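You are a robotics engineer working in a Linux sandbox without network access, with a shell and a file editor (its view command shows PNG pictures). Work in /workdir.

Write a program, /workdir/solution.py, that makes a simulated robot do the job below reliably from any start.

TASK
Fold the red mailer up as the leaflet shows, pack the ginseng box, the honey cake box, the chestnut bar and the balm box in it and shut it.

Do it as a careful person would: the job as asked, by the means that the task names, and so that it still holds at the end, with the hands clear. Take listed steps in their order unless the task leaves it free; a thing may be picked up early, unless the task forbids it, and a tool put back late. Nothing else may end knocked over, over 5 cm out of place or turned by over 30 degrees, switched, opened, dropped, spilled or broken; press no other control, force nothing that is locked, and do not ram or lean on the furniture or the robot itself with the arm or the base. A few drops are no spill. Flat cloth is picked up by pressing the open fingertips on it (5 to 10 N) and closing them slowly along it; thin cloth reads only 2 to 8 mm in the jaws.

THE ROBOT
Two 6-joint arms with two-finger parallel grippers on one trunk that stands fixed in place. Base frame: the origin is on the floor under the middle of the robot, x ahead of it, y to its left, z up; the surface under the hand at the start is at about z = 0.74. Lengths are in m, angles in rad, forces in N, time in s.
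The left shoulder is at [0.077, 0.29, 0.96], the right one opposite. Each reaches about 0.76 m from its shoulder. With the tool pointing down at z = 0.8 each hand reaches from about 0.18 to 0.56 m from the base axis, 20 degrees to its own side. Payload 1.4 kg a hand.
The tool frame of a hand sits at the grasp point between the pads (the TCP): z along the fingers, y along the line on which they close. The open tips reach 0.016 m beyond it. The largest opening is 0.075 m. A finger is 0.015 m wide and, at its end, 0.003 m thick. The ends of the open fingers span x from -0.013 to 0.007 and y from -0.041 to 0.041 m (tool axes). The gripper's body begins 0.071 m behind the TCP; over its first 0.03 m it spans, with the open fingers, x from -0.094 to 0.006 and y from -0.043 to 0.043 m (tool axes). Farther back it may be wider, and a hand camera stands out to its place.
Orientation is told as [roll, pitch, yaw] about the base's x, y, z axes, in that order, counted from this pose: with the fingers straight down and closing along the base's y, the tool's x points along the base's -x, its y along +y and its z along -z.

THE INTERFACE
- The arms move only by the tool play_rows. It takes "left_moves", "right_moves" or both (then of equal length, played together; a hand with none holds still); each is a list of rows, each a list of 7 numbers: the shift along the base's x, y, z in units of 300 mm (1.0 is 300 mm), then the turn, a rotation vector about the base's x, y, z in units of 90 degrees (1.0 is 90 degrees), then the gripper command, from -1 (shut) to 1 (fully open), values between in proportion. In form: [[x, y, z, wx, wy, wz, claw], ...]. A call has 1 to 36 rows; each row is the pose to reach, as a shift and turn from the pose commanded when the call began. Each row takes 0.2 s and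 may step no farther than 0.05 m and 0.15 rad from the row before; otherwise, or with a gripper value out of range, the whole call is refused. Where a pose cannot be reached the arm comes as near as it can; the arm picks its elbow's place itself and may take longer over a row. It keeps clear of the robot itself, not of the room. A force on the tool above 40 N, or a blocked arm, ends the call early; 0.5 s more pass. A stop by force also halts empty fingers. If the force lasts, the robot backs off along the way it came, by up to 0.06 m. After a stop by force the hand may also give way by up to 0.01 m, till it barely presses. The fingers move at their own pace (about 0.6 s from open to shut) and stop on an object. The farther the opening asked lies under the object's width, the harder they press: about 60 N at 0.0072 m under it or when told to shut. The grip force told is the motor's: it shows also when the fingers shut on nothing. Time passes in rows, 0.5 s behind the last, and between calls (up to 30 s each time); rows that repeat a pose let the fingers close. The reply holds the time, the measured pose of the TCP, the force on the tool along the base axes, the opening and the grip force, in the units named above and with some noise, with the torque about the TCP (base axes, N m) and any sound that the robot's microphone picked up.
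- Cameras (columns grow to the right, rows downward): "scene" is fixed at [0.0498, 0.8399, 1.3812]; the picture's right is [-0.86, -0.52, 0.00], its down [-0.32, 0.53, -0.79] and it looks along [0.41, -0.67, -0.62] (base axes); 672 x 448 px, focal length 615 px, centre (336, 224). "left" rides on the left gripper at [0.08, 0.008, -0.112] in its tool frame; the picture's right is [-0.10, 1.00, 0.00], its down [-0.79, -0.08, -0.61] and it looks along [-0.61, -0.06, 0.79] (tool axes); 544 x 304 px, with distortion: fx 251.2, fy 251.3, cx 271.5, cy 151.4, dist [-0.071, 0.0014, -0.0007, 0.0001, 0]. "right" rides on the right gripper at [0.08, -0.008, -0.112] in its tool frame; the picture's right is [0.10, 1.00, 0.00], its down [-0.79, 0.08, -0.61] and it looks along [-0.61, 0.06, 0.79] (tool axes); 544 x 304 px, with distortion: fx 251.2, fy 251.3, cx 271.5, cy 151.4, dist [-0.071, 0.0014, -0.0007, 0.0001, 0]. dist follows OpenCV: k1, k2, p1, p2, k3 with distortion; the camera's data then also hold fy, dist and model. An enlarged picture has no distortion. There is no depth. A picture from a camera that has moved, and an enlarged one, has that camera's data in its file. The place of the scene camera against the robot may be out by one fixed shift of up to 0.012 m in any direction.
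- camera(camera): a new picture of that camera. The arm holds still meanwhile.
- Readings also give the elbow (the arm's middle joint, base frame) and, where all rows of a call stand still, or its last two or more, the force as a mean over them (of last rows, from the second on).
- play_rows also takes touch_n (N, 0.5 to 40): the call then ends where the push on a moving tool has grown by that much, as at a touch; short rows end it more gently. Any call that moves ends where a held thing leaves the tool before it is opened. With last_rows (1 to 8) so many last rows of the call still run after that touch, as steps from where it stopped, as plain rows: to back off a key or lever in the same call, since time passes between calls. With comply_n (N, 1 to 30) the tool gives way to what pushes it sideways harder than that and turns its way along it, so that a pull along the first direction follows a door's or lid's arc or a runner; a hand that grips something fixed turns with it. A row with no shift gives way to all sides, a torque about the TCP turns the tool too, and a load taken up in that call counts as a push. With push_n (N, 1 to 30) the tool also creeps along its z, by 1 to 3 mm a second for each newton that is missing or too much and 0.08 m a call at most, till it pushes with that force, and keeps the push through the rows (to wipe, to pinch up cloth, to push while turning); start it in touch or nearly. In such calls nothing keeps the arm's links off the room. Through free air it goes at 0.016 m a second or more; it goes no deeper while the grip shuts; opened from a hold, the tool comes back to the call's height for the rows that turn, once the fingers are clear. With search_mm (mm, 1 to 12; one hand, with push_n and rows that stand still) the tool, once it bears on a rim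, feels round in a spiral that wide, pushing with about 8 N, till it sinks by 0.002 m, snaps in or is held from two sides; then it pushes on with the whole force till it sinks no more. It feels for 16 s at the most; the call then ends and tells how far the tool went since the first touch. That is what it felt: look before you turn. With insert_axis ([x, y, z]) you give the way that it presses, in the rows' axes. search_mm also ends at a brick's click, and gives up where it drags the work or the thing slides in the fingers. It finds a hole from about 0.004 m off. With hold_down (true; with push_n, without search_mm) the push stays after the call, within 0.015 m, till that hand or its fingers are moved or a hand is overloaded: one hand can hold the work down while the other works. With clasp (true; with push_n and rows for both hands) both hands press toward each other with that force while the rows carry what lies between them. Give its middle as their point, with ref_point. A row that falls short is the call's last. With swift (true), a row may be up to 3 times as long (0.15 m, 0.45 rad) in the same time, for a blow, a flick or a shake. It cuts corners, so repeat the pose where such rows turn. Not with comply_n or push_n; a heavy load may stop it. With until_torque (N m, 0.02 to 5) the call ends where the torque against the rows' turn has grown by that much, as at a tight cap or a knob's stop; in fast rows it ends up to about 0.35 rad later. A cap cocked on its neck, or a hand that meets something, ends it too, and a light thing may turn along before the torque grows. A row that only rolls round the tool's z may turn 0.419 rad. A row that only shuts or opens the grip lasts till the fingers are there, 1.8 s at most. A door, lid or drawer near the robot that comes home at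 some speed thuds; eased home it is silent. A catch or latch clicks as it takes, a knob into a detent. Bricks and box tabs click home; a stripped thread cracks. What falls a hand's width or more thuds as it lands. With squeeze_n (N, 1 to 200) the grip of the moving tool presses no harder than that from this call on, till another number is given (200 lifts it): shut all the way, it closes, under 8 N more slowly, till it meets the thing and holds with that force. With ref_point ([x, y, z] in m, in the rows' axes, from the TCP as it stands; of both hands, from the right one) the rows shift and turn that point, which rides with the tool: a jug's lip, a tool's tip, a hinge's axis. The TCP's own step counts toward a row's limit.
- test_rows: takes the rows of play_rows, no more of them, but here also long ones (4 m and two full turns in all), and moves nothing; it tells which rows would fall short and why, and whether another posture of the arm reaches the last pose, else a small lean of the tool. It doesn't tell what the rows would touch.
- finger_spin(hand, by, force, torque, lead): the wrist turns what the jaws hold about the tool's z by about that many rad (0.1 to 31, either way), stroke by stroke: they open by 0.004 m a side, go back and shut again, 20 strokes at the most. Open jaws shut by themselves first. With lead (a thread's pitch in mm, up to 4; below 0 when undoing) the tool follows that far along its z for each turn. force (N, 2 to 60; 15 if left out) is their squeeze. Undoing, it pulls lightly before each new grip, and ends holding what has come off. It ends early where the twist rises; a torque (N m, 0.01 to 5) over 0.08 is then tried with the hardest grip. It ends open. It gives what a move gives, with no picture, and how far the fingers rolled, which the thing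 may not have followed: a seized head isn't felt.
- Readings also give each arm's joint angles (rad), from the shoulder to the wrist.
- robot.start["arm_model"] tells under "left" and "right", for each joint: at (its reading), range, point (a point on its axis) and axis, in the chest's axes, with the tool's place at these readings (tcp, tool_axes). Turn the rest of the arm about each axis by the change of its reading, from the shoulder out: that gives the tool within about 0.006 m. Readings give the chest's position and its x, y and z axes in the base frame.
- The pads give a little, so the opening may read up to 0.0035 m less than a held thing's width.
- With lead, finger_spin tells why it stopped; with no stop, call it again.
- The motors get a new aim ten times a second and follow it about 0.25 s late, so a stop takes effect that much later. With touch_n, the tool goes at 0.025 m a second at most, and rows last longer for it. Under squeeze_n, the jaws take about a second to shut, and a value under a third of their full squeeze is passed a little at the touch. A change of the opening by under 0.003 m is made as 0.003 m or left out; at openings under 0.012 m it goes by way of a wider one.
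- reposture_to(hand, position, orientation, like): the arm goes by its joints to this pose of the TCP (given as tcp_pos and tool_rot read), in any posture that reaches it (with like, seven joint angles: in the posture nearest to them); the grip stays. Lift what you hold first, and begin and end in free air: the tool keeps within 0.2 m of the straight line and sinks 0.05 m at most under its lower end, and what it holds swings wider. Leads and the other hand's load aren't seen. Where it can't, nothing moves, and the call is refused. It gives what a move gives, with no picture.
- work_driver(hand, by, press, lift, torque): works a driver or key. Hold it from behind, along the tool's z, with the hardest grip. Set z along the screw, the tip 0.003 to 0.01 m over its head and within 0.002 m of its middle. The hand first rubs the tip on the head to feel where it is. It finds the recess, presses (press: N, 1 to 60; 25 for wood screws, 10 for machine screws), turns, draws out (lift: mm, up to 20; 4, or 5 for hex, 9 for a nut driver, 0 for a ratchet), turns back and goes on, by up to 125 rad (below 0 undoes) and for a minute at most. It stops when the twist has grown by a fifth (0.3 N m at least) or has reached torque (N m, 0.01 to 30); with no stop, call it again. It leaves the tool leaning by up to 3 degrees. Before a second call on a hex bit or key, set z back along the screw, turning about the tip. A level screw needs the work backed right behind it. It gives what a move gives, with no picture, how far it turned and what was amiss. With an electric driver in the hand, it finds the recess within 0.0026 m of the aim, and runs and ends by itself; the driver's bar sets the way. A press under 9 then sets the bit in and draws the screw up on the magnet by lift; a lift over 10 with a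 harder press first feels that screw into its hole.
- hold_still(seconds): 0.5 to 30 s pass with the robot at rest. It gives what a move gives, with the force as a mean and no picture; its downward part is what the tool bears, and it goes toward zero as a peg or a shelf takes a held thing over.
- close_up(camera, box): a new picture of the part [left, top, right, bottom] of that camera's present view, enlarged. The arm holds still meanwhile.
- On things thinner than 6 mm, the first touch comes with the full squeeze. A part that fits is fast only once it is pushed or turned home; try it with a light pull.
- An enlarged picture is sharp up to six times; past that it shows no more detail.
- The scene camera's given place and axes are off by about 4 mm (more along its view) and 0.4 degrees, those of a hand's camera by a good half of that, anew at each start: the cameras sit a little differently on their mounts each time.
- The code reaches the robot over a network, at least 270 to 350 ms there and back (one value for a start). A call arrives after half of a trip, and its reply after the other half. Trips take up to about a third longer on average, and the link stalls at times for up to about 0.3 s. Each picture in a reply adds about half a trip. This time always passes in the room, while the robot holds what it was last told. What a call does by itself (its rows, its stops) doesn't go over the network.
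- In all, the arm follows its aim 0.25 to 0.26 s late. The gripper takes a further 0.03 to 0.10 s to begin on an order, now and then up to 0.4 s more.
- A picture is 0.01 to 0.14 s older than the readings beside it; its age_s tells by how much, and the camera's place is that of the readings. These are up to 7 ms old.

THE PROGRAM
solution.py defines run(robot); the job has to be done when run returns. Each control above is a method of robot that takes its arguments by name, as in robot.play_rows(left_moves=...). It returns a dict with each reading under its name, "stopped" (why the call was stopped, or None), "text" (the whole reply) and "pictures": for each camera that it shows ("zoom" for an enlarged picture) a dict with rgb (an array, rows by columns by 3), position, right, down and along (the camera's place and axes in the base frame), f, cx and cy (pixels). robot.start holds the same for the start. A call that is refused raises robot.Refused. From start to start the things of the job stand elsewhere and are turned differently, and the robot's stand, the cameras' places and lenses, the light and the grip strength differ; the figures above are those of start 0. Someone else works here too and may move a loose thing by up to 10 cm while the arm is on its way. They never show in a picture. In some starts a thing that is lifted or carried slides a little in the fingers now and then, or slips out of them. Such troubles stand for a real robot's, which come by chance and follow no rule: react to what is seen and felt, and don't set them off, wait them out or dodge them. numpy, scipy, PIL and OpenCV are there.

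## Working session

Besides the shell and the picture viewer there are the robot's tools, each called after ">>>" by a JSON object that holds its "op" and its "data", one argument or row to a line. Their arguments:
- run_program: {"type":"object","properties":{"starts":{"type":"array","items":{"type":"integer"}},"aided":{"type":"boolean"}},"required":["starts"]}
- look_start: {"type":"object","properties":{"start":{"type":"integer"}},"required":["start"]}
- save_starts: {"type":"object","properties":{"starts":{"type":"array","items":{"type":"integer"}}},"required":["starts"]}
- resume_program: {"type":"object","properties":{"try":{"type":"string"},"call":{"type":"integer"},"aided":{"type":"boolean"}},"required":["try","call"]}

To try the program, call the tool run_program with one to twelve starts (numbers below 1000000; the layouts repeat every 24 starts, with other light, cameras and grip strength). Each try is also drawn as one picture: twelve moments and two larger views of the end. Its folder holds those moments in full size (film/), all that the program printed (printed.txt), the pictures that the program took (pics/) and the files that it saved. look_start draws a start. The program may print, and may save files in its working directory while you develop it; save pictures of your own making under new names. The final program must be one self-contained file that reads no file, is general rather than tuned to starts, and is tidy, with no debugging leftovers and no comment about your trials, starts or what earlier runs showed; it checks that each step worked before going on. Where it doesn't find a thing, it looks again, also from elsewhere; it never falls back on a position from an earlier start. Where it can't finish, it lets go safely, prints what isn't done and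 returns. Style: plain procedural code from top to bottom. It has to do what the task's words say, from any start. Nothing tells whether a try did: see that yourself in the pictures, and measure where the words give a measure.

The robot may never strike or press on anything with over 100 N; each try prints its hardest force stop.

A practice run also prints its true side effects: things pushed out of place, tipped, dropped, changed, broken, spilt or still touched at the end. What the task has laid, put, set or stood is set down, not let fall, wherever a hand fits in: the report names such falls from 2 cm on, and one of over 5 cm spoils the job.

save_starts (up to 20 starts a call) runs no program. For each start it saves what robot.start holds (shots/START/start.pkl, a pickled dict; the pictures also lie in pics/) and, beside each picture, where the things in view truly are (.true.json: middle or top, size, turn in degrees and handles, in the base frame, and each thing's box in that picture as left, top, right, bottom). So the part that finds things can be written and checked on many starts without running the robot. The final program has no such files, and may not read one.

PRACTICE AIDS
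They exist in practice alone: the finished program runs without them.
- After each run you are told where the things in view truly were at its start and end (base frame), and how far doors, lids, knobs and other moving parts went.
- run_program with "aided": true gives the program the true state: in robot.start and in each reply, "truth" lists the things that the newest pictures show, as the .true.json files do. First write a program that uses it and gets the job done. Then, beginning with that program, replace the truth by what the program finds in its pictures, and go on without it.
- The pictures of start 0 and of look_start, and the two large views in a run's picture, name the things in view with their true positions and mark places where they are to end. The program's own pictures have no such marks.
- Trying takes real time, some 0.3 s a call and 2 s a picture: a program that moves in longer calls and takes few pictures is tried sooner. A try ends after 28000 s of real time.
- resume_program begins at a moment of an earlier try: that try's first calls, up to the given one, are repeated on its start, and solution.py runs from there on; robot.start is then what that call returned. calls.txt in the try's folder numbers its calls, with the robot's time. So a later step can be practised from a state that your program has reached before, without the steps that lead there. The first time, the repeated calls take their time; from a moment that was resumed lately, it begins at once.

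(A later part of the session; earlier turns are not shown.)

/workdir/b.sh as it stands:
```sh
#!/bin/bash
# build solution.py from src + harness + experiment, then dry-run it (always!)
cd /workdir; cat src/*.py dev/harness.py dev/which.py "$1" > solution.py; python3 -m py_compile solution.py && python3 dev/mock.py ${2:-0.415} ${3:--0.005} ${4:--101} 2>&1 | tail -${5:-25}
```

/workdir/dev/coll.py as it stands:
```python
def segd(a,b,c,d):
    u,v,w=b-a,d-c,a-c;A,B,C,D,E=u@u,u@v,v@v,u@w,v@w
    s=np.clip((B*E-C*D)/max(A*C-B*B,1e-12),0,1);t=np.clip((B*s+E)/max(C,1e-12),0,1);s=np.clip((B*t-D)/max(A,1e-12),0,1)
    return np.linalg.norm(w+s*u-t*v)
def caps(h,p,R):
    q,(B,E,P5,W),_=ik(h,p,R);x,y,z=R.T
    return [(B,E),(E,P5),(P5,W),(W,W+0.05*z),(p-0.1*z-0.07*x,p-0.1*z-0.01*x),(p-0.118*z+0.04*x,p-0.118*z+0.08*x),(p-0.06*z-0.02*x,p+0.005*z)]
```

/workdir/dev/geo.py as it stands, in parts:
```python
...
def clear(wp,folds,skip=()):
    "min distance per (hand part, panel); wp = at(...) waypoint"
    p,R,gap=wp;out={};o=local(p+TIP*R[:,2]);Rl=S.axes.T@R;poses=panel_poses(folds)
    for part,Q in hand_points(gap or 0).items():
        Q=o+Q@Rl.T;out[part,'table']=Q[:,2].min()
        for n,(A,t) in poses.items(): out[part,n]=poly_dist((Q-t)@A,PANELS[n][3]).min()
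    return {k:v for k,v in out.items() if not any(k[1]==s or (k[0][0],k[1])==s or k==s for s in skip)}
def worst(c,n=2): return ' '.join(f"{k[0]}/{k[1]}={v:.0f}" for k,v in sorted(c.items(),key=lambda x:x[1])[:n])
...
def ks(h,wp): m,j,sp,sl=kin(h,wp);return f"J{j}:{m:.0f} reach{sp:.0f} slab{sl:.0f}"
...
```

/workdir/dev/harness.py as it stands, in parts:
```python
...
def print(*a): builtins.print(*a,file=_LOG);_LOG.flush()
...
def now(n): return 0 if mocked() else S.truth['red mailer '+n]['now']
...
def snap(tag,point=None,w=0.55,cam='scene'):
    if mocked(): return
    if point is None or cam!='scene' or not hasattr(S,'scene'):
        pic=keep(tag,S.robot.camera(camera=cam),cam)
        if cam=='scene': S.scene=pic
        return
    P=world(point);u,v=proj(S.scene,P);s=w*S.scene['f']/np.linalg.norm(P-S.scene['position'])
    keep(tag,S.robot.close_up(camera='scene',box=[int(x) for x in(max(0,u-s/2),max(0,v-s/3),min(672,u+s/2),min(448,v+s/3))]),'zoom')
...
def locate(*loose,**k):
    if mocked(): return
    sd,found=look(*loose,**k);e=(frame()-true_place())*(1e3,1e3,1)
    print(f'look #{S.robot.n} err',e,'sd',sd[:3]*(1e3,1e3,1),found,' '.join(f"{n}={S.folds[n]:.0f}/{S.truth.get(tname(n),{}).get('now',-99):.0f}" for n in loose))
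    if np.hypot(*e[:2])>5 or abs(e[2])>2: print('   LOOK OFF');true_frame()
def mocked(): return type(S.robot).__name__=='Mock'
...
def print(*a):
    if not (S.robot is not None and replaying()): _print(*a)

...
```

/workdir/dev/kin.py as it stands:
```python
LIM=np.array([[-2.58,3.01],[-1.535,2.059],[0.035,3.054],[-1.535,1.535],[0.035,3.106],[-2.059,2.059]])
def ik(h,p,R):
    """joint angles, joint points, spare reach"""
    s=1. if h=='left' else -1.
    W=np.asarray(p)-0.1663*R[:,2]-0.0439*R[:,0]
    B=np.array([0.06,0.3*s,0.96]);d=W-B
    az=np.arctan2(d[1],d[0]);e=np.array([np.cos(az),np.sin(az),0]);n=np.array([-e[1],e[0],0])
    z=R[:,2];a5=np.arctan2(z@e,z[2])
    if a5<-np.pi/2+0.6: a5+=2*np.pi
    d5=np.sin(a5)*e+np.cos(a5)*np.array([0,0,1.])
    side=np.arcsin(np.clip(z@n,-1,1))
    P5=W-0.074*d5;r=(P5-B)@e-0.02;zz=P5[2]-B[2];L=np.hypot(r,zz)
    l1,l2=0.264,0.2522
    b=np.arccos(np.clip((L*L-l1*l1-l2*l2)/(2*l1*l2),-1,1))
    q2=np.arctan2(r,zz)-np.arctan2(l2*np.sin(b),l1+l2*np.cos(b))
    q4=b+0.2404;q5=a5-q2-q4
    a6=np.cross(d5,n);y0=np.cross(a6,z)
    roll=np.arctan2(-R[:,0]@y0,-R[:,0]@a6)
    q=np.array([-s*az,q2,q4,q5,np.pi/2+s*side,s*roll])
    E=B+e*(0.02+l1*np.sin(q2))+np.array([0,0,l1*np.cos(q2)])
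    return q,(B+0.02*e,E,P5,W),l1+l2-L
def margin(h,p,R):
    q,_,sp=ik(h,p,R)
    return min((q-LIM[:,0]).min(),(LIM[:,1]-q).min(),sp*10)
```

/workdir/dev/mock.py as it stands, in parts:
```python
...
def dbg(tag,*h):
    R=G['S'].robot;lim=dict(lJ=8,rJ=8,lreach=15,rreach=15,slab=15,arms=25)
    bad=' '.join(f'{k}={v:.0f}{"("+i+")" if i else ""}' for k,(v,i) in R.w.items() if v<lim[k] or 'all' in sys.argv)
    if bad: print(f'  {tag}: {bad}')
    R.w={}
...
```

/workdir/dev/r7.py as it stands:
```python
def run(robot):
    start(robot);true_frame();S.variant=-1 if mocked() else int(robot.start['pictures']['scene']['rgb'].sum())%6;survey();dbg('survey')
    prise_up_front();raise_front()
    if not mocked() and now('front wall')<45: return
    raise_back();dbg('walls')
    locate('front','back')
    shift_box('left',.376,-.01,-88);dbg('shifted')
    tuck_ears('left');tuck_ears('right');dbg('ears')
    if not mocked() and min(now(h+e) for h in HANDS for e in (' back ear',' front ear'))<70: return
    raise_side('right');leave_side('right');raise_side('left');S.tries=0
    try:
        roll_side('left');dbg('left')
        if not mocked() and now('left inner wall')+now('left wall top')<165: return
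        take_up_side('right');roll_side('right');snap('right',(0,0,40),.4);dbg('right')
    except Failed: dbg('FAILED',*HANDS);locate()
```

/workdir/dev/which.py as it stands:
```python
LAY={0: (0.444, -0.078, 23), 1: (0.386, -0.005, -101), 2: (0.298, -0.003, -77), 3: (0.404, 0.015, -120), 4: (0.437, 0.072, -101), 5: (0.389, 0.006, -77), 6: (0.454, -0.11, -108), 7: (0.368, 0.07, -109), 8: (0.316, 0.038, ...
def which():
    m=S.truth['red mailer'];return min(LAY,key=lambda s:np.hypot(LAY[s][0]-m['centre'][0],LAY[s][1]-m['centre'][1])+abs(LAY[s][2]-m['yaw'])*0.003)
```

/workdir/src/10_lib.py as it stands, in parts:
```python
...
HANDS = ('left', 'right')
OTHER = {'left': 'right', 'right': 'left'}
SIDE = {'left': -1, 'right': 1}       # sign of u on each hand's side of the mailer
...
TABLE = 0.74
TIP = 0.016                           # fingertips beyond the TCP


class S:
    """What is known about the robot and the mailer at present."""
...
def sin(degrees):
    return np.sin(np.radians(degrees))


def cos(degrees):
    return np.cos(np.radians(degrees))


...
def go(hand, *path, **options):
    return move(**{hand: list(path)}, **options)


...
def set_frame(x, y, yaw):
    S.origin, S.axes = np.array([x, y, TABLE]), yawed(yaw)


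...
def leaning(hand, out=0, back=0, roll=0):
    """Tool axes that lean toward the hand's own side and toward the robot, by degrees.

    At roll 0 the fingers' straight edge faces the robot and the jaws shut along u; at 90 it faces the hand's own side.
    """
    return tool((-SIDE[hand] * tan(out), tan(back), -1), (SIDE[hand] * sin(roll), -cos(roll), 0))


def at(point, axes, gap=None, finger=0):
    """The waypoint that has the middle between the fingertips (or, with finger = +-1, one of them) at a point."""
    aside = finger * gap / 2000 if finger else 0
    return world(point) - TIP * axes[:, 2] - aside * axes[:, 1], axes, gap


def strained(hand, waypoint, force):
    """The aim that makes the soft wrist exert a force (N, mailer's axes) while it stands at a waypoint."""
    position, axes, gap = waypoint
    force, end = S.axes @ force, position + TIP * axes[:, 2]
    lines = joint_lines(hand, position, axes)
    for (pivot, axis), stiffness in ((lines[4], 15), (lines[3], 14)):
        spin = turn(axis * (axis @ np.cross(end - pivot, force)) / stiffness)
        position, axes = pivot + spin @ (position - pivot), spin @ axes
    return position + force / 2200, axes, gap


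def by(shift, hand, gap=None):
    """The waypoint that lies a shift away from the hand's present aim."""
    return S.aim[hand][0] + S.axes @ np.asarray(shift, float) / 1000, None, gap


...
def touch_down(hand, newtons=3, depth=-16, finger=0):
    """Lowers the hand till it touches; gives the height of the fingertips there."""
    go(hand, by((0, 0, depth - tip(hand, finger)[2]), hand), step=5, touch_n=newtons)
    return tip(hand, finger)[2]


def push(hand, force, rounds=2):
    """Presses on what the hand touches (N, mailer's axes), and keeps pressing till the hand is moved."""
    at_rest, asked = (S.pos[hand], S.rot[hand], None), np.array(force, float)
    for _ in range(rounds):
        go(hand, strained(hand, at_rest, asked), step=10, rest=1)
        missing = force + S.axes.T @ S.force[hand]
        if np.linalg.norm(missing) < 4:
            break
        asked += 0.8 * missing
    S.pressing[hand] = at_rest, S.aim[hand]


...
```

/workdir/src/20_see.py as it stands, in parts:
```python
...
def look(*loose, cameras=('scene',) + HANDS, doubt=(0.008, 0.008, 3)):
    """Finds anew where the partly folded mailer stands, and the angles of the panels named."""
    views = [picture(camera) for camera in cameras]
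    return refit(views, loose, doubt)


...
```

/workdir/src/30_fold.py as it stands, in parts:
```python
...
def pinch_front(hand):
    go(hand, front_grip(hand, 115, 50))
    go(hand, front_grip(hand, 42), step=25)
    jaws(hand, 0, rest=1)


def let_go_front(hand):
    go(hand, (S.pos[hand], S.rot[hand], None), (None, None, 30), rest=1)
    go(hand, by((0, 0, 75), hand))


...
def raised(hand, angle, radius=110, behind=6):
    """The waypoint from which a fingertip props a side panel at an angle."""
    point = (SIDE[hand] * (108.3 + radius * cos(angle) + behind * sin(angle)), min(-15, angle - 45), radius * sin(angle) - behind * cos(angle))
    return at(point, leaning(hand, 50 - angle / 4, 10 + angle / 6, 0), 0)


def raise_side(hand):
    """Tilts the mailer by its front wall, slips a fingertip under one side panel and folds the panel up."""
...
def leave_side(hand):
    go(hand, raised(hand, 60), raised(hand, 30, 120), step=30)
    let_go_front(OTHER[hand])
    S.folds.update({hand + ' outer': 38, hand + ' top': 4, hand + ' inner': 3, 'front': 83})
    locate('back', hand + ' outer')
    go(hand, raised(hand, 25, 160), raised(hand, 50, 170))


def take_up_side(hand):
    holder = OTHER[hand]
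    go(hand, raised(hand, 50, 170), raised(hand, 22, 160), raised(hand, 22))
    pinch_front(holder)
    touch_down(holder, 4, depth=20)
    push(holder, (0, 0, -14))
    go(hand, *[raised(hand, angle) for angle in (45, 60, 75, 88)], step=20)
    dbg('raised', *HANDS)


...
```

>>> {"op": "resume_program", "data": {
  "try": "runs/046_start9",
  "call": 178,
  "aided": true
}}

```text
start 9: the program crashed; ended at 410 s after 0 calls; force stops 0; side effects: new year box front is still touched; gift ginseng is still touched; new year box left inner is still touched; picture: runs/047_start9/film.png
truly, at the start (base frame, m): red mailer middle [0.415, -0.005, 0.741], turned -101.0 degrees; ginseng box middle [0.297, 0.29, 0.749], turned 129.0 degrees; red mailer inside top [0.419, -0.006, 0.743], turned -101.0 degrees; honey cake box middle [0.5, 0.316, 0.749], turned 163.0 degrees; chestnut bar middle [0.397, -0.38, 0.748], turned -159.0 degrees; balm box middle [0.519, -0.28, 0.749], turned -86.0 degrees; red mailer left front ear middle [0.345, 0.145, 0.741], turned to -0.0 degrees (shut 90.0, open 0.0); red mailer left wall top middle [0.448, 0.166, 0.741], turned to 0.0 degrees (shut 90.0, open 0.0); red mailer left outer wall middle [0.441, 0.132, 0.741], turned to 0.0 degrees (shut 90.0, open 0.0); red mailer left inner wall middle [0.454, 0.2, 0.741], turned to 0.0 degrees (shut 90.0, open 0.0); red mailer right front ear middle [0.295, -0.12, 0.741], turned to -0.0 degrees (shut 90.0, open 0.0); red mailer right wall top middle [0.382, -0.177, 0.741], turned to 0.0 degrees (shut 90.0, open 0.0); red mailer right outer wall middle [0.389, -0.143, 0.741], turned to 0.0 degrees (shut 90.0, open 0.0); red mailer right inner wall middle [0.376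, -0.211, 0.741], turned to 0.0 degrees (shut 90.0, open 0.0); red mailer front wall middle [0.319, 0.013, 0.741], turned to 0.0 degrees (shut 90.0, open 0.0); red mailer left back ear middle [0.535, 0.109, 0.741], turned to 0.0 degrees (shut 90.0, open 0.0)
truly, at the end (base frame, m): red mailer middle [0.378, -0.007, 0.742], turned -87.0 degrees; ginseng box middle [0.299, 0.245, 0.749], turned 127.0 degrees; red mailer inside top [0.382, -0.007, 0.743], turned -87.0 degrees; honey cake box middle [0.5, 0.316, 0.749], turned 163.0 degrees; balm box middle [0.519, -0.28, 0.749], turned -86.0 degrees; red mailer left inner wall middle [0.366, 0.197, 0.769], turned to 6.5 degrees (shut 90.0, open 0.0); red mailer right front ear middle [0.347, -0.113, 0.772], turned to 92.2 degrees (shut 90.0, open 0.0); red mailer front wall middle [0.311, -0.011, 0.773], turned to 90.2 degrees (shut 90.0, open 0.0); red mailer left wall top middle [0.368, 0.166, 0.755], turned to 7.2 degrees (shut 90.0, open 0.0); red mailer right outer wall middle [0.386, -0.141, 0.76], turned to 36.3 degrees (shut 90.0, open 0.0); red mailer left outer wall middle [0.37, 0.132, 0.748], turned to 11.3 degrees (shut 90.0, open 0.0); red mailer right wall top middle [0.387, -0.169, 0.781], turned to 1.2 degrees (shut 90.0, open 0.0); red mailer right back ear middle [0.429, -0.11, 0.778], turned to 88.6 degrees (shut 90.0, open 0.0); red mailer left front ear middle [0.335, 0.096, 0.772], turned to 89.7 degrees (shut 90.0, open 0.0); red mailer right inner wall middle [0.389, -0.196, 0.802], turned to 1.3 degrees (shut 90.0, open 0.0); red mailer left back ear middle [0.417, 0.1, 0.778], turned to 89.6 degrees (shut 90.0, open 0.0)
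truly, parts that move: red mailer left front ear turns from 90 (shut) to 0 (open) degrees: -0 at the start, -6 to 151.1 on the way, 89.7 at the end; red mailer left wall top turns from 90 (shut) to 0 (open) degrees: 0 at the start, 0 to 7.2 on the way, 7.2 at the end; red mailer left outer wall turns from 90 (shut) to 0 (open) degrees: 0 at the start, -0.1 to 11.3 on the way, 11.3 at the end; red mailer left inner wall turns from 90 (shut) to 0 (open) degrees: 0 at the start, 0 to 6.5 on the way, 6.5 at the end; red mailer right front ear turns from 90 (shut) to 0 (open) degrees: -0 at the start, -6 to 155 on the way, 92.2 at the end; red mailer right wall top turns from 90 (shut) to 0 (open) degrees: 0 at the start, 0 to 6.6 on the way, 1.2 at the end; red mailer right outer wall turns from 90 (shut) to 0 (open) degrees: 0 at the start, 0 to 80.6 on the way, 36.3 at the end; red mailer right inner wall turns from 90 (shut) to 0 (open) degrees: 0 at the start, 0 to 5.8 on the way, 1.3 at the end
Traceback (most recent call last):
  File "solution.py", line 950, in run
    start(robot);true_frame();S.variant=-1 if mocked() else int(robot.start['pictures']['scene']['rgb'].sum())%6;survey();dbg('survey')
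                                                                ~~~~~~~~~~~~~~~~~~~~~~~^^^^^^^^^
KeyError: 'scene'
```

```bash
cd /workdir && sed -i "s/S.variant=-1 if mocked() else int(robot.start\['pictures'\]\['scene'\]\['rgb'\].sum())%6;//" dev/r7.py && ./b.sh dev/r7.py 0.415 -0.005 -101 40
```

```text
(0.415, -0.005, -101.0)
  scoop: slab=8(l2)
  opened: arms=12(25)
  ear: arms=24(52)
  time 450
```

>>> {"op": "resume_program", "data": {
  "try": "runs/046_start9",
  "call": 178,
  "aided": true
}}

```text
start 9: the program ran to its end; ended at 513 s after 57 calls; force stops 3, the hardest at 49 N; side effects: none; picture: runs/048_start9/film.png
truly, at the start (base frame, m): red mailer middle [0.415, -0.005, 0.741], turned -101.0 degrees; ginseng box middle [0.297, 0.29, 0.749], turned 129.0 degrees; red mailer inside top [0.419, -0.006, 0.743], turned -101.0 degrees; honey cake box middle [0.5, 0.316, 0.749], turned 163.0 degrees; chestnut bar middle [0.397, -0.38, 0.748], turned -159.0 degrees; balm box middle [0.519, -0.28, 0.749], turned -86.0 degrees; red mailer left front ear middle [0.345, 0.145, 0.741], turned to -0.0 degrees (shut 90.0, open 0.0); red mailer left wall top middle [0.448, 0.166, 0.741], turned to 0.0 degrees (shut 90.0, open 0.0); red mailer left outer wall middle [0.441, 0.132, 0.741], turned to 0.0 degrees (shut 90.0, open 0.0); red mailer left inner wall middle [0.454, 0.2, 0.741], turned to 0.0 degrees (shut 90.0, open 0.0); red mailer right front ear middle [0.295, -0.12, 0.741], turned to -0.0 degrees (shut 90.0, open 0.0); red mailer right wall top middle [0.382, -0.177, 0.741], turned to 0.0 degrees (shut 90.0, open 0.0); red mailer right outer wall middle [0.389, -0.143, 0.741], turned to 0.0 degrees (shut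 90.0, open 0.0); red mailer right inner wall middle [0.376, -0.211, 0.741], turned to 0.0 degrees (shut 90.0, open 0.0); red mailer front wall middle [0.319, 0.013, 0.741], turned to 0.0 degrees (shut 90.0, open 0.0); red mailer left back ear middle [0.535, 0.109, 0.741], turned to 0.0 degrees (shut 90.0, open 0.0)
truly, at the end (base frame, m): red mailer middle [0.384, 0.001, 0.741], turned -87.0 degrees; ginseng box middle [0.301, 0.244, 0.749], turned 128.0 degrees; red mailer inside top [0.388, 0.002, 0.743], turned -87.0 degrees; honey cake box middle [0.5, 0.316, 0.749], turned 163.0 degrees; chestnut bar middle [0.397, -0.38, 0.748], turned -159.0 degrees; balm box middle [0.519, -0.28, 0.749], turned -86.0 degrees; red mailer left inner wall middle [0.377, 0.121, 0.809], turned to 73.5 degrees (shut 90.0, open 0.0); red mailer left front ear middle [0.337, 0.104, 0.775], turned to 89.8 degrees (shut 90.0, open 0.0); red mailer left wall top middle [0.376, 0.149, 0.794], turned to 33.6 degrees (shut 90.0, open 0.0); red mailer left outer wall middle [0.377, 0.129, 0.766], turned to 51.2 degrees (shut 90.0, open 0.0); red mailer left back ear middle [0.419, 0.109, 0.775], turned to 88.2 degrees (shut 90.0, open 0.0); red mailer right front ear middle [0.348, -0.105, 0.775], turned to 91.8 degrees (shut 90.0, open 0.0); red mailer left lid wing middle [0.461, 0.126, 0.87], turned to -0.1 degrees (shut 90.0, open 0.0); red mailer front wall middle [0.313, -0.002, 0.773], turned to 82.4 degrees (shut 90.0, open 0.0); red mailer lid middle [0.467, 0.006, 0.868], turned to -0.6 degrees (shut 90.0, open 0.0); red mailer right wall top middle [0.392, -0.161, 0.78], turned to 1.1 degrees (shut 90.0, open 0.0)
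truly, parts that move: red mailer left front ear turns from 90 (shut) to 0 (open) degrees: -0 at the start, -0 to 90.8 on the way, 89.8 at the end; red mailer left wall top turns from 90 (shut) to 0 (open) degrees: 0 at the start, 0 to 60 on the way, 33.6 at the end; red mailer left outer wall turns from 90 (shut) to 0 (open) degrees: 0 at the start, 0 to 90.5 on the way, 51.2 at the end; red mailer left inner wall turns from 90 (shut) to 0 (open) degrees: 0 at the start, 0 to 123.7 on the way, 73.5 at the end; red mailer right front ear turns from 90 (shut) to 0 (open) degrees: -0 at the start, -0 to 92.2 on the way, 91.8 at the end; red mailer right wall top turns from 90 (shut) to 0 (open) degrees: 0 at the start, 0 to 1.2 on the way, 1.1 at the end; red mailer right outer wall turns from 90 (shut) to 0 (open) degrees: 0 at the start, 0 to 36.3 on the way, 35.5 at the end; red mailer right inner wall turns from 90 (shut) to 0 (open) degrees: 0 at the start, 0 to 1.3 on the way, 1.2 at the end
```

```bash
cd /workdir; cut -c1-230 runs/048*/log.txt
```

```text
resumed (np.float64(0.00019999999999997797), '/workdir/runs/046_start9/rec.idx', 178)
down #178 l[-217 -48  19] lag[ 0 -0 0] F[-1.3 -0.2 1.5] r[ 63 -70 42] lag[ 6 -2 -6] F[ 2.5 -0.2 15.9] o2.5 g54 T0.19 fw=90 lfe=90 liw=6 low=11 lwt=7 rbe=89 rfe=92 riw=1 row=36 rwt=1 |M[ 2. -3.  2.] -0
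raised #179 l[-122 -17 106] lag[3 2 4] F[-0.8 -0.4 -0.1] fw=90 lbe=90 lfe=90 liw=6 low=79 lwt=6 rbe=89 rfe=92 row=36 rwt=1 |M[ 2. -3.  2.] -0
open #180 l[-150 -12  96] lag[3 0 1] F[-0.7 1  0.5] o74.9 fw=90 lbe=90 lfe=90 liw=4 low=85 lwt=5 rbe=89 rfe=92 row=36 rwt=1 |M[ 2. -3.  2.] -0
rolled #181 l[-104 -13  74] lag[3 1 2] F[-2.5 -1.3 4.2] o74.5 r[ 63 -70 42] lag[ 6 -3 -6] F[ 2.5 -0.3 12.2] o2.5 g54 T0.41 fw=90 lbe=98 lfe=90 liw=30 low=90 lwt=54 rbe=89 rfe=92 row=36 rwt=1 |M[ 2. -3.  1.] -0
over #182 l[-98 -9 48] lag[-3 -3 -2] F[-0.8 -0.4 4.6] o74.9 fw=90 lbe=93 lfe=91 liw=86 low=90 lwt=34 rbe=89 rfe=92 row=36 rwt=1 |M[ 2. -3.  1.] -0
half #184 l[-91 -8 39] lag[-2 -4 -7] F[-1.9 -3.7 18.4] o37.8 g3 T-0.21 bw=78 fw=90 lbe=92 lfe=90 liw=104 low=90 lwt=30 rbe=89 rfe=92 row=36 rwt=1 |M[ 2. -3.  1.] -0
   !! stopped in row 5 (left hand): the force on the tool passed its limit at 42 N (the readings are from after the stop); the commanded pose is n
V1 deep #185 l[-93 -7 34] lag[0 0 0] F[-2.8 -4.3 13 ] o34.6 g14 T-0.27 bw=79 fw=90 lbe=91 lfe=90 liw=109 low=90 lwt=34 rbe=89 rfe=92 row=36 rwt=1 |M[ 2. -3.  1.] -0
   !! stopped in row 4 (left hand): the force on the tool passed its limit at 42 N (the readings are from after the stop); the commanded pose is n
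shut #186 l[-96 -7 32] lag[0 0 0] F[-5.6 -5 14.4] o25.9 g37 T-0.90 bw=80 fw=90 lbe=90 lfe=90 liw=116 low=90 lwt=39 rbe=89 rfe=92 row=36 rwt=1 |M[ 3. -2.  2.] -0
   !! stopped in row 6 (left hand): the force on the tool passed its limit at 49 N (the readings are from after the stop); the commanded pose is n
rocked #187 l[-101  -4  29] lag[0 0 0] F[-1 -5.1 17.4] o13.7 g44 T0.81 fw=90 lbe=90 lfe=90 liw=117 low=90 lwt=54 rbe=89 rfe=92 row=36 rwt=1 |M[ 3. -1.  2.] -0
squeezed #188 l[-104  -7  23] lag[-1 -5 -5] F[-5.9 -5.2 27.6] o8.6 g55 T-0.78 fw=90 lbe=90 lfe=90 liw=121 low=90 lwt=59 rbe=89 rfe=92 row=36 rwt=1 |M[ 3. -1.  2.] -0
opened #190 l[-94 -12 21] lag[-1 -0 3] F[1 0.1 0 ] o34.6 bw=83 fw=90 lbe=89 lfe=90 liw=108 low=89 lwt=47 rbe=89 rfe=92 row=36 rwt=1 |M[ 3. -1.  2.] -0
V5 deep #191 l[-94 -12 12] lag[-2 0 3] F[1.2 0.9 1.2] o31.7 bw=83 fw=90 lbe=89 lfe=90 liw=112 low=89 lwt=46 rbe=89 rfe=92 row=36 rwt=1 |M[ 3. -2.  2.] -0
pushed #192 l[-113 -14  10] lag[-6 2 4] F[ 1.9 -0.7 -1.9] o29.9 fw=90 lbe=90 lfe=90 liw=122 low=90 lwt=49 rbe=89 rfe=92 riw=1 row=36 rwt=1 |M[-4. -2.  4.] 1 tilt1
pushed more #193 l[-122 -13  11] lag[-13  1  3] F[3.3 0.4 0.3] o29.9 fw=89 lbe=90 lfe=90 liw=122 low=90 lwt=53 rbe=89 rfe=92 riw=1 row=36 rwt=1 |M[-9. -0.  5.] 1 tilt2
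squeezed #194 l[-110 -16  11] lag[5 4 5] F[-1.3 0.4 0.4] o8.3 g54 T0.06 bw=83 fw=89 lbe=90 lfe=90 liw=122 low=90 lwt=58 rbe=89 rfe=92 row=36 rwt=1 |M[-6. -1.  5.] 1 tilt2
pressed #197 l[-104 -14  4] lag[-1 2 4] F[-0.5 -0.5 2.1] o8.6 g18 T-0.02 bw=83 fw=89 lbe=90 lfe=90 liw=121 low=90 lwt=58 rbe=89 rfe=92 row=36 rwt=1 |M[ 2. -1.  2.] 1
opened #198 l[-97 -12 18] lag[1 0 6] F[ 0.1 0.7 -1.9] o34.9 bw=83 fw=89 lbe=89 lfe=90 liw=108 low=89 lwt=45 rbe=89 rfe=92 row=36 rwt=1 |M[-3. -1.  3.] 1 tilt1
V2 deep #199 l[-96 -12 12] lag[-0 -0 3] F[-1.2 0.4 0.4] o33.1 bw=83 fw=89 lbe=89 lfe=90 liw=111 low=89 lwt=45 rbe=89 rfe=92 row=36 rwt=1 |M[-0. -1.  2.] 1
pulse #200 l[-109 -15  13] lag[4 3 5] F[1.4 0.2 0.4] o8.3 g54 T0.40 bw=83 fw=90 lbe=90 lfe=90 liw=123 low=90 lwt=56 rbe=88 rfe=92 row=36 rwt=1 |M[-2. -4.  3.] 1 tilt1
pulse #202 l[-108 -15  13] lag[3 3 5] F[-0.6 -0.6 0.2] o8.3 g54 T0.32 bw=83 fw=90 lbe=90 lfe=90 liw=122 low=90 lwt=57 rbe=88 rfe=92 row=36 rwt=1 |M[-2. -4.  3.] 1 tilt1
pulse #204 l[-107 -14  12] lag[2 2 6] F[1 0.3 0.1] o8.3 g54 T0.36 bw=83 fw=90 lbe=90 lfe=90 liw=122 low=90 lwt=57 rbe=88 rfe=92 row=36 rwt=1 |M[-1. -3.  3.] 1 tilt1
squeezed #206 l[-107 -15  13] lag[2 3 5] F[-0.3 0.6 -0.6] o8.3 g54 T0.36 bw=83 fw=90 lbe=90 lfe=90 liw=123 low=90 lwt=56 rbe=88 rfe=92 row=36 rwt=1 |M[-1. -4.  2.] 1 tilt1
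pressed #209 l[-106 -14  9] lag[1 2 1] F[-0 -3.4 12.4] o8.6 g17 T0.10 bw=83 fw=90 lbe=90 lfe=90 liw=120 low=90 lwt=60 rbe=88 rfe=92 row=36 rwt=1 |M[ 2. -3.  2.] 1
opened #210 l[-94 -13 19] lag[-1 1 5] F[-0.5 -0.1 -0.9] o34.9 bw=83 fw=90 lbe=89 lfe=90 liw=108 low=89 lwt=46 rbe=88 rfe=92 row=36 rwt=1 |M[-0. -3.  2.] 1
V0 deep #211 l[-94 -12 12] lag[-2 -0 3] F[0.4 0.2 1 ] o31.7 bw=83 fw=90 lbe=89 lfe=90 liw=111 low=89 lwt=46 rbe=88 rfe=92 row=36 rwt=1 |M[ 2. -3.  2.] -0
squeezed #212 l[-107 -14  12] lag[2 2 5] F[ 1.4 -0.3 0 ] o8.3 g54 T0.37 bw=83 fw=90 lbe=90 lfe=90 liw=123 low=90 lwt=56 rbe=88 rfe=92 row=36 rwt=1 |M[-0. -5.  2.] 1
pressed #215 l[-105 -13  9] lag[0 1 0] F[-1 -2.7 16 ] o8.6 g17 T0.06 bw=83 fw=90 lbe=90 lfe=90 liw=120 low=90 lwt=60 rbe=88 rfe=92 row=36 rwt=1 |M[ 2. -4.  2.] 1
opened #216 l[-98 -13 19] lag[2 1 5] F[-0.7 -0.7 0.7] o34.9 bw=83 fw=90 lbe=89 lfe=90 liw=109 low=89 lwt=48 rbe=88 rfe=92 row=36 rwt=1 |M[-1. -4.  3.] 1 tilt1
V3 deep #217 l[-95 -12 12] lag[-1 -0 3] F[ 1 -0.2 0.7] o32.0 bw=83 fw=90 lbe=89 lfe=90 liw=110 low=89 lwt=46 rbe=88 rfe=92 row=36 rwt=1 |M[-0. -3.  3.] 1 tilt1
risen #218 l[-119 -18  38] lag[14 6 10] F[-1.3 2 -8 ] o8.6 g29 T0.51 bw=84 fw=91 lbe=90 lfe=90 liw=122 low=90 lwt=58 rbe=88 rfe=92 row=36 rwt=1 |M[-17.  -4.  15.] 2 tilt6
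squeezed #219 l[-105 -14  17] lag[-0 2 3] F[ 0.7 -0.5 1 ] o8.6 g28 T0.21 bw=84 fw=91 lbe=90 lfe=90 liw=120 low=90 lwt=59 rbe=88 rfe=92 row=36 rwt=1 |M[ 2. -1.  5.] 1 tilt3
opened #221 l[-95 -13 21] lag[-1 1 3] F[-1  0.3 0.3] o34.6 bw=83 fw=89 lbe=89 lfe=90 liw=107 low=89 lwt=48 rbe=88 rfe=92 row=36 rwt=1 |M[ 1. -1.  2.] 1
V4 deep #222 l[-94 -12 11] lag[-2 0 4] F[ 1.1 -1.4 0.6] o31.7 bw=83 fw=89 lbe=89 lfe=90 liw=110 low=89 lwt=46 rbe=88 rfe=92 row=36 rwt=1 |M[ 1. -1.  2.] 1
top #223 l[-117 -17  48] lag[12 5 8] F[ 2.9 2.3 -6.6] o8.6 g54 T1.15 fw=91 lbe=90 lfe=90 liw=123 low=90 lwt=56 rbe=88 rfe=92 row=36 rwt=1 |M[-15.  -1.  17.] 2 tilt7
top rocked #224 l[-132 -16  41] lag[27 4 15] F[ 7.8  2.6 -11.3] o14.0 g54 T2.23 fw=91 lbe=90 lfe=90 liw=124 low=90 lwt=49 rbe=88 rfe=92 row=36 rwt=1 |M[-31.   2.  17.] 4 tilt3
squeezed #225 l[-116 -16  52] lag[11 4 4] F[-6.2 1.6 -0.1] o8.6 g55 T-0.95 fw=91 lbe=90 lfe=90 liw=120 low=90 lwt=60 rbe=88 rfe=92 row=36 rwt=1 |M[-14.   0.  18.] 1 tilt8
pressed #228 l[-110 -14  44] lag[5 2 4] F[-2.4 1.5 1.8] o9.4 g18 T-0.44 fw=91 lbe=90 lfe=90 liw=120 low=90 lwt=60 rbe=88 rfe=92 row=36 rwt=1 |M[-6.  2. 15.] 1 tilt6
opened #229 l[-96 -12 22] lag[ 0 -0 2] F[-0.2 0.1 1.1] o35.3 bw=83 fw=89 lbe=89 lfe=90 liw=108 low=89 lwt=46 rbe=88 rfe=92 row=36 rwt=1 |M[-2.  2.  8.] 1 tilt4
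off #230 l[-105 -16 103] lag[3 4 7] F[-0.3 0.8 -1.1] o44.3 fw=89 lbe=88 lfe=90 liw=74 low=52 lwt=34 rbe=88 rfe=92 row=36 rwt=1 |M[-8.  2. 11.] 1 tilt5
look #235 err [-3.8  0.9  0.2] sd [1.  1.7 0.3] [124, 28, 76] back=81/83 left outer=90/51
left #235  fw=82 lbe=88 lfe=90 liw=74 low=51 lwt=34 rfe=92 row=36 rwt=1 |M[1. 4. 1.] -0
```

```bash
cd /workdir
cat > tmp/t3.py <<'EOF'
exec(open('/workdir/dev/geo.py').read())
set_frame(.378,-.007,-87)
for hand in HANDS:
  side=SIDE[hand]
  F={'front':88,'back':85,hand+' outer':90,hand+' top':60,hand+' inner':120,**{h+e:90 for h in HANDS for e in(' front ear',' back ear')}}
  for v,z,b in ((-12,15,25),(0,15,35),(10,14,42),(15,12,47),(15,20,52),(25,25,56)):
        wp=at((side*105,v,z),leaning(hand,0,b,0),11)
        c=clear(wp,F);top=min(x for k,x in c.items() if k[0]=='body' and k[1] in(hand+' top',hand+' inner'))
        c={k:x for k,x in c.items() if not k[1].startswith(hand+' ') or 'wing' in k[1]}
        print(hand[0],v,z,b,'palm',round(top),worst(c,4),ks(hand,wp))
  F={'front':88,'back':76,hand+' outer':36}
  for pt,lean in (((200,60,130),(50,10,0)),((190,120,130),(50,10,0)),((128,118,130),(50,10,0)),((128,72,130),(50,10,0))):
        wp=at((side*pt[0],*pt[1:]),leaning(hand,*lean),0)
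        print(hand[0],pt,worst(clear(wp,dict(F,back=76 if pt[1]!=72 else 91)),3),ks(hand,wp))
EOF
python3 tmp/t3.py
```

```text
l -12 15 25 palm 22 f-/base=9 f+/base=10 f+/table=12 f-/table=12 J3:50 reach223 slab53
l 0 15 35 palm 14 f-/base=9 f+/base=9 f+/table=12 f-/table=12 J3:44 reach248 slab51
l 10 14 42 palm 6 f-/base=7 f+/base=7 f+/table=10 f-/table=10 J3:40 reach264 slab55
l 15 12 47 palm 2 f-/base=5 f+/base=5 f+/table=8 f-/table=8 J3:37 reach275 slab56
l 15 20 52 palm 2 body/front=9 s-/front=11 s+/front=12 f-/base=12 J3:33 reach289 slab48
l 25 25 56 palm 2 body/front=12 cam/table=13 f-/base=17 s-/front=17 J3:32 reach293 slab42
l (200, 60, 130) f+/left inner=48 f-/left inner=51 f-/left wing=55 J5:38 reach145 slab165
l (190, 120, 130) f-/left wing=37 f+/left wing=39 s-/left wing=51 J5:38 reach90 slab221
l (128, 118, 130) s-/left wing=-1 s+/left wing=3 f-/left wing=7 J5:40 reach101 slab222
l (128, 72, 130) f+/left wing=-1 f-/left wing=-1 s-/left wing=-1 J5:40 reach146 slab179
r -12 15 25 palm 22 f+/base=9 f-/base=10 f+/table=12 f-/table=12 J3:49 reach229 slab64
r 0 15 35 palm 14 f+/base=9 f-/base=9 f+/table=12 f-/table=12 J3:41 reach257 slab62
r 10 14 42 palm 6 f+/base=7 f-/base=7 f+/table=10 f-/table=10 J3:37 reach274 slab66
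r 15 12 47 palm 2 f+/base=5 f-/base=5 f+/table=8 f-/table=8 J3:34 reach287 slab64
r 15 20 52 palm 2 body/front=9 s+/front=11 s-/front=12 f+/base=12 J3:30 reach302 slab49
r 25 25 56 palm 2 body/front=12 cam/table=13 f+/base=17 s+/front=17 J3:29 reach305 slab42
r (200, 60, 130) f-/right inner=48 f+/right inner=51 f+/right wing=55 J4:34 reach101 slab193
r (190, 120, 130) f+/right wing=37 f-/right wing=39 s+/right wing=51 J4:26 reach48 slab250
r (128, 118, 130) s+/right wing=-1 s-/right wing=3 f+/right wing=7 J5:39 reach64 slab245
r (128, 72, 130) f-/right wing=-1 f+/right wing=-1 s+/right wing=-1 J5:39 reach109 slab201
```

```bash
cd /workdir && python3 - <<'EOF'
s=open('src/30_fold.py').read()
i=s.index("def take_up_side(hand):")
s=s[:i]+'''def right_back_wall(hand):
    """Nudges the lid forward by its wing, till the back ears stand on the base."""
    side, axes = SIDE[hand], leaning(hand, 50, 12, 0)
    go(hand, *[at((side * u, v, 130), axes) for u, v in ((205, 40), (185, 122), (138, 122))])
    go(hand, at((side * 138, 67, 130), axes), step=12, rest=8)
    dbg('nudged', hand)
    go(hand, at((side * 138, 100, 130), axes), step=10)
    go(hand, at((side * 190, 100, 130), axes), at((side * 225, 20, 130), axes))
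    dbg('left alone', hand)


def take_up_side(hand):
    go(hand, raised(hand, 22, 160), raised(hand, 22))
    go(hand, *[raised(hand, angle) for angle in (45, 60, 75, 88)], step=20)
    dbg('raised', *HANDS)


def roll_side(hand):
    """Rolls the inner half of a propped side wall over the ears and presses its tabs into their slots."""
    side, holder = SIDE[hand], OTHER[hand]

    def rolled(angle, out, gap=75, radius=46, behind=6):
        point = (side * (108.3 - radius * sin(angle) + behind * cos(angle)), -12, 64.5 + radius * cos(angle) + behind * sin(angle))
        return at(point, leaning(hand, out, 25, 0), gap, side)

    def astride(inner, gap, z, v=-12, back=25):
        return at((side * (inner + gap / 2), v, z), leaning(hand, 0, back, 0), gap)

    def home():
        return mocked() or abs(now(hand + ' inner wall') - 90) + abs(now(hand + ' wall top') - 90) < 15

    go(hand, rolled(3, 24, 0), *[rolled(3, 22, gap) for gap in (15, 30, 45, 60, 75)], step=12)
    if not go(hand, *[rolled(angle, 22 - angle / 4) for angle in (12, 30, 50, 68, 82)], step=12): raise Failed
    dbg('rolled', *HANDS)
    if not go(hand, astride(62, 75, 60), astride(64, 75, 46), step=6, rest=1): raise Failed
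    dbg('over', hand)
    if not go(hand, astride(66, 60, 44), astride(68, 46, 40), astride(74, 39, 32), step=4, rest=1): raise Failed
    dbg('half', hand)
    go(hand, astride(78, 35, 24), astride(80, 33, 18), step=6, rest=1)
    dbg('deep', hand)
    go(hand, astride(84, 29, 20, 5, 38), astride(86, 27, 30, 28, 53), step=8, rest=1)
    dbg('leant', hand)
    for gap in (20, 15, 11):
        go(hand, astride(110.5 - gap, gap, 30, 28, 53), rest=2)
        dbg(f'gap{gap}', hand)
    snap('narrow', (side * 90, 0, 30), 0.22)
    for gap in (11, 14, 0):
        go(hand, (None, None, gap), rest=2)
        go(hand, by((0, 0, -22), hand), step=3, touch_n=6)
        dbg('touched', hand)
        for newtons in (15, 28):
            push(hand, (0, 0, -newtons))
            dbg(f'pressed{newtons}', hand)
        snap('pressed', (side * 90, 0, 30), 0.22)
        go(hand, astride(110.5 - max(gap, 11), max(gap, 11), 32, 28, 53), step=5, rest=1)
        dbg('eased', hand)
        go(hand, astride(88, 27, 32, 28, 53), rest=2)
        dbg('opened', hand)
        if home():
            break
        go(hand, astride(99.5, 11, 30, 28, 53), rest=2)
    go(hand, astride(88, 34, 34, 28, 53), astride(88, 34, 100, 20, 45), step=25)
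    dbg('off', hand)
    let_go_front(holder)
    S.folds.update({hand + ' outer': 90, hand + ' top': 90, hand + ' inner': 90, 'front': 86, 'back': 86})
    locate('back', hand + ' outer')
    return home()
'''
open('src/30_fold.py','w').write(s)
s=open('dev/r7.py').read()
i=s.index("    raise_side('right')")
s=s[:i]+'''    raise_side('right');leave_side('right');raise_side('left')
    try:
        go('left', raised('left', 60), raised('left', 30, 120), raised('left', 25, 160), raised('left', 50, 170), step=30)
        right_back_wall('left');take_up_side('left')
        if not roll_side('left'): return
        go('right',at((225,0,130),leaning('right',50,12,0),0));pinch_front('left');touch_down('left', 4, depth=20);push('left', (0, 0, -14))
        right_back_wall('right');take_up_side('right');roll_side('right');snap('right',(0,0,40),.4);dbg('right')
    except Failed: dbg('FAILED',*HANDS);locate()
'''
open('dev/r7.py','w').write(s)
EOF
./b.sh dev/r7.py 0.415 -0.005 -101 40
```

```text
(0.415, -0.005, -101.0)
  scoop: slab=8(l2)
  opened: arms=12(25)
  ear: arms=24(52)
  pressed28: slab=-18(l5)
  eased: slab=-18(l5)
  pressed28: slab=-18(r5)
  eased: slab=-18(r5)
  time 513
```

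```bash
cd /workdir && python3 - <<'EOF'
s=open('src/10_lib.py').read()
s=s.replace("def strained(hand, waypoint, force):","def strained(hand, waypoint, force, where=TIP):")
s=s.replace("force, end = S.axes @ force, position + TIP * axes[:, 2]","force, end = S.axes @ force, position + where * axes[:, 2]")
s=s.replace("def push(hand, force, rounds=2):","def push(hand, force, rounds=2, where=TIP):")
s=s.replace("go(hand, strained(hand, at_rest, asked), step=10, rest=1)","go(hand, strained(hand, at_rest, asked, where), step=10, rest=1)")
s=s.replace("TIP = 0.016                           # fingertips beyond the TCP","TIP = 0.016                           # fingertips beyond the TCP\nPALM = -0.071                         # the gripper's body, behind it")
open('src/10_lib.py','w').write(s)
s=open('src/30_fold.py').read()
s=s.replace("""        for newtons in (15, 28):
            push(hand, (0, 0, -newtons))
            dbg(f'pressed{newtons}', hand)
""","""        rest = S.pos[hand], S.rot[hand], None
        for newtons in (12, 22, 32, 42):
            if not go(hand, strained(hand, rest, (0, 0, -newtons), PALM), step=10, rest=1): break
            dbg(f'pressed{newtons}', hand)
            if S.force[hand][2] > 28: break
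""")
open('src/30_fold.py','w').write(s)
EOF
./b.sh dev/r7.py 0.415 -0.005 -101 40
```

```text
(0.415, -0.005, -101.0)
  scoop: slab=8(l2)
  opened: arms=12(25)
  ear: arms=24(52)
  time 502
```

>>> {"op": "resume_program", "data": {
  "try": "runs/046_start9",
  "call": 178,
  "aided": true
}}

```text
start 9: the program ran to its end; ended at 580 s after 90 calls; force stops 1, the hardest at 43 N; side effects: none; picture: runs/049_start9/film.png
truly, at the start (base frame, m): red mailer middle [0.415, -0.005, 0.741], turned -101.0 degrees; ginseng box middle [0.297, 0.29, 0.749], turned 129.0 degrees; red mailer inside top [0.419, -0.006, 0.743], turned -101.0 degrees; honey cake box middle [0.5, 0.316, 0.749], turned 163.0 degrees; chestnut bar middle [0.397, -0.38, 0.748], turned -159.0 degrees; balm box middle [0.519, -0.28, 0.749], turned -86.0 degrees; red mailer left front ear middle [0.345, 0.145, 0.741], turned to -0.0 degrees (shut 90.0, open 0.0); red mailer left wall top middle [0.448, 0.166, 0.741], turned to 0.0 degrees (shut 90.0, open 0.0); red mailer left outer wall middle [0.441, 0.132, 0.741], turned to 0.0 degrees (shut 90.0, open 0.0); red mailer left inner wall middle [0.454, 0.2, 0.741], turned to 0.0 degrees (shut 90.0, open 0.0); red mailer right front ear middle [0.295, -0.12, 0.741], turned to -0.0 degrees (shut 90.0, open 0.0); red mailer right wall top middle [0.382, -0.177, 0.741], turned to 0.0 degrees (shut 90.0, open 0.0); red mailer right outer wall middle [0.389, -0.143, 0.741], turned to 0.0 degrees (shut 90.0, open 0.0); red mailer right inner wall middle [0.376, -0.211, 0.741], turned to 0.0 degrees (shut 90.0, open 0.0); red mailer front wall middle [0.319, 0.013, 0.741], turned to 0.0 degrees (shut 90.0, open 0.0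); red mailer left back ear middle [0.535, 0.109, 0.741], turned to 0.0 degrees (shut 90.0, open 0.0)
truly, at the end (base frame, m): red mailer middle [0.398, -0.003, 0.741], turned -86.0 degrees; ginseng box middle [0.3, 0.245, 0.749], turned 127.0 degrees; red mailer inside top [0.402, -0.002, 0.743], turned -86.0 degrees; honey cake box middle [0.5, 0.316, 0.749], turned 163.0 degrees; chestnut bar middle [0.397, -0.38, 0.748], turned -159.0 degrees; balm box middle [0.519, -0.28, 0.749], turned -86.0 degrees; red mailer right wall top middle [0.406, -0.108, 0.805], turned to 90.0 degrees (shut 90.0, open 0.0); red mailer right outer wall middle [0.406, -0.111, 0.773], turned to 89.6 degrees (shut 90.0, open 0.0); red mailer right inner wall middle [0.405, -0.104, 0.773], turned to 89.4 degrees (shut 90.0, open 0.0); red mailer right front ear middle [0.369, -0.11, 0.772], turned to 89.6 degrees (shut 90.0, open 0.0); red mailer right lid wing middle [0.473, -0.118, 0.871], turned to 1.3 degrees (shut 90.0, open 0.0); red mailer right back ear middle [0.443, -0.105, 0.772], turned to 89.6 degrees (shut 90.0, open 0.0); red mailer left wall top middle [0.39, 0.102, 0.804], turned to 90.8 degrees (shut 90.0, open 0.0); red mailer front wall middle [0.331, -0.007, 0.773], turned to 89.0 degrees (shut 90.0, open 0.0); red mailer left inner wall middle [0.391, 0.099, 0.773], turned to 88.6 degrees (shut 90.0, open 0.0); red mailer left outer wall middle [0.39, 0.106, 0.773], turned to 89.6 degrees (shut 90.0, open 0.0)
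truly, parts that move: red mailer left front ear turns from 90 (shut) to 0 (open) degrees: -0 at the start, -0 to 90.1 on the way, 89.6 at the end; red mailer left wall top turns from 90 (shut) to 0 (open) degrees: 0 at the start, 0 to 99.6 on the way, 90.8 at the end; red mailer left outer wall turns from 90 (shut) to 0 (open) degrees: 0 at the start, 0 to 90.4 on the way, 89.6 at the end; red mailer left inner wall turns from 90 (shut) to 0 (open) degrees: 0 at the start, 0 to 106.7 on the way, 88.6 at the end; red mailer right front ear turns from 90 (shut) to 0 (open) degrees: -0 at the start, -0 to 92.2 on the way, 89.6 at the end; red mailer right wall top turns from 90 (shut) to 0 (open) degrees: 0 at the start, 0 to 99.4 on the way, 90 at the end; red mailer right outer wall turns from 90 (shut) to 0 (open) degrees: 0 at the start, 0 to 90.4 on the way, 89.6 at the end; red mailer right inner wall turns from 90 (shut) to 0 (open) degrees: 0 at the start, 0 to 106.7 on the way, 89.4 at the end
```

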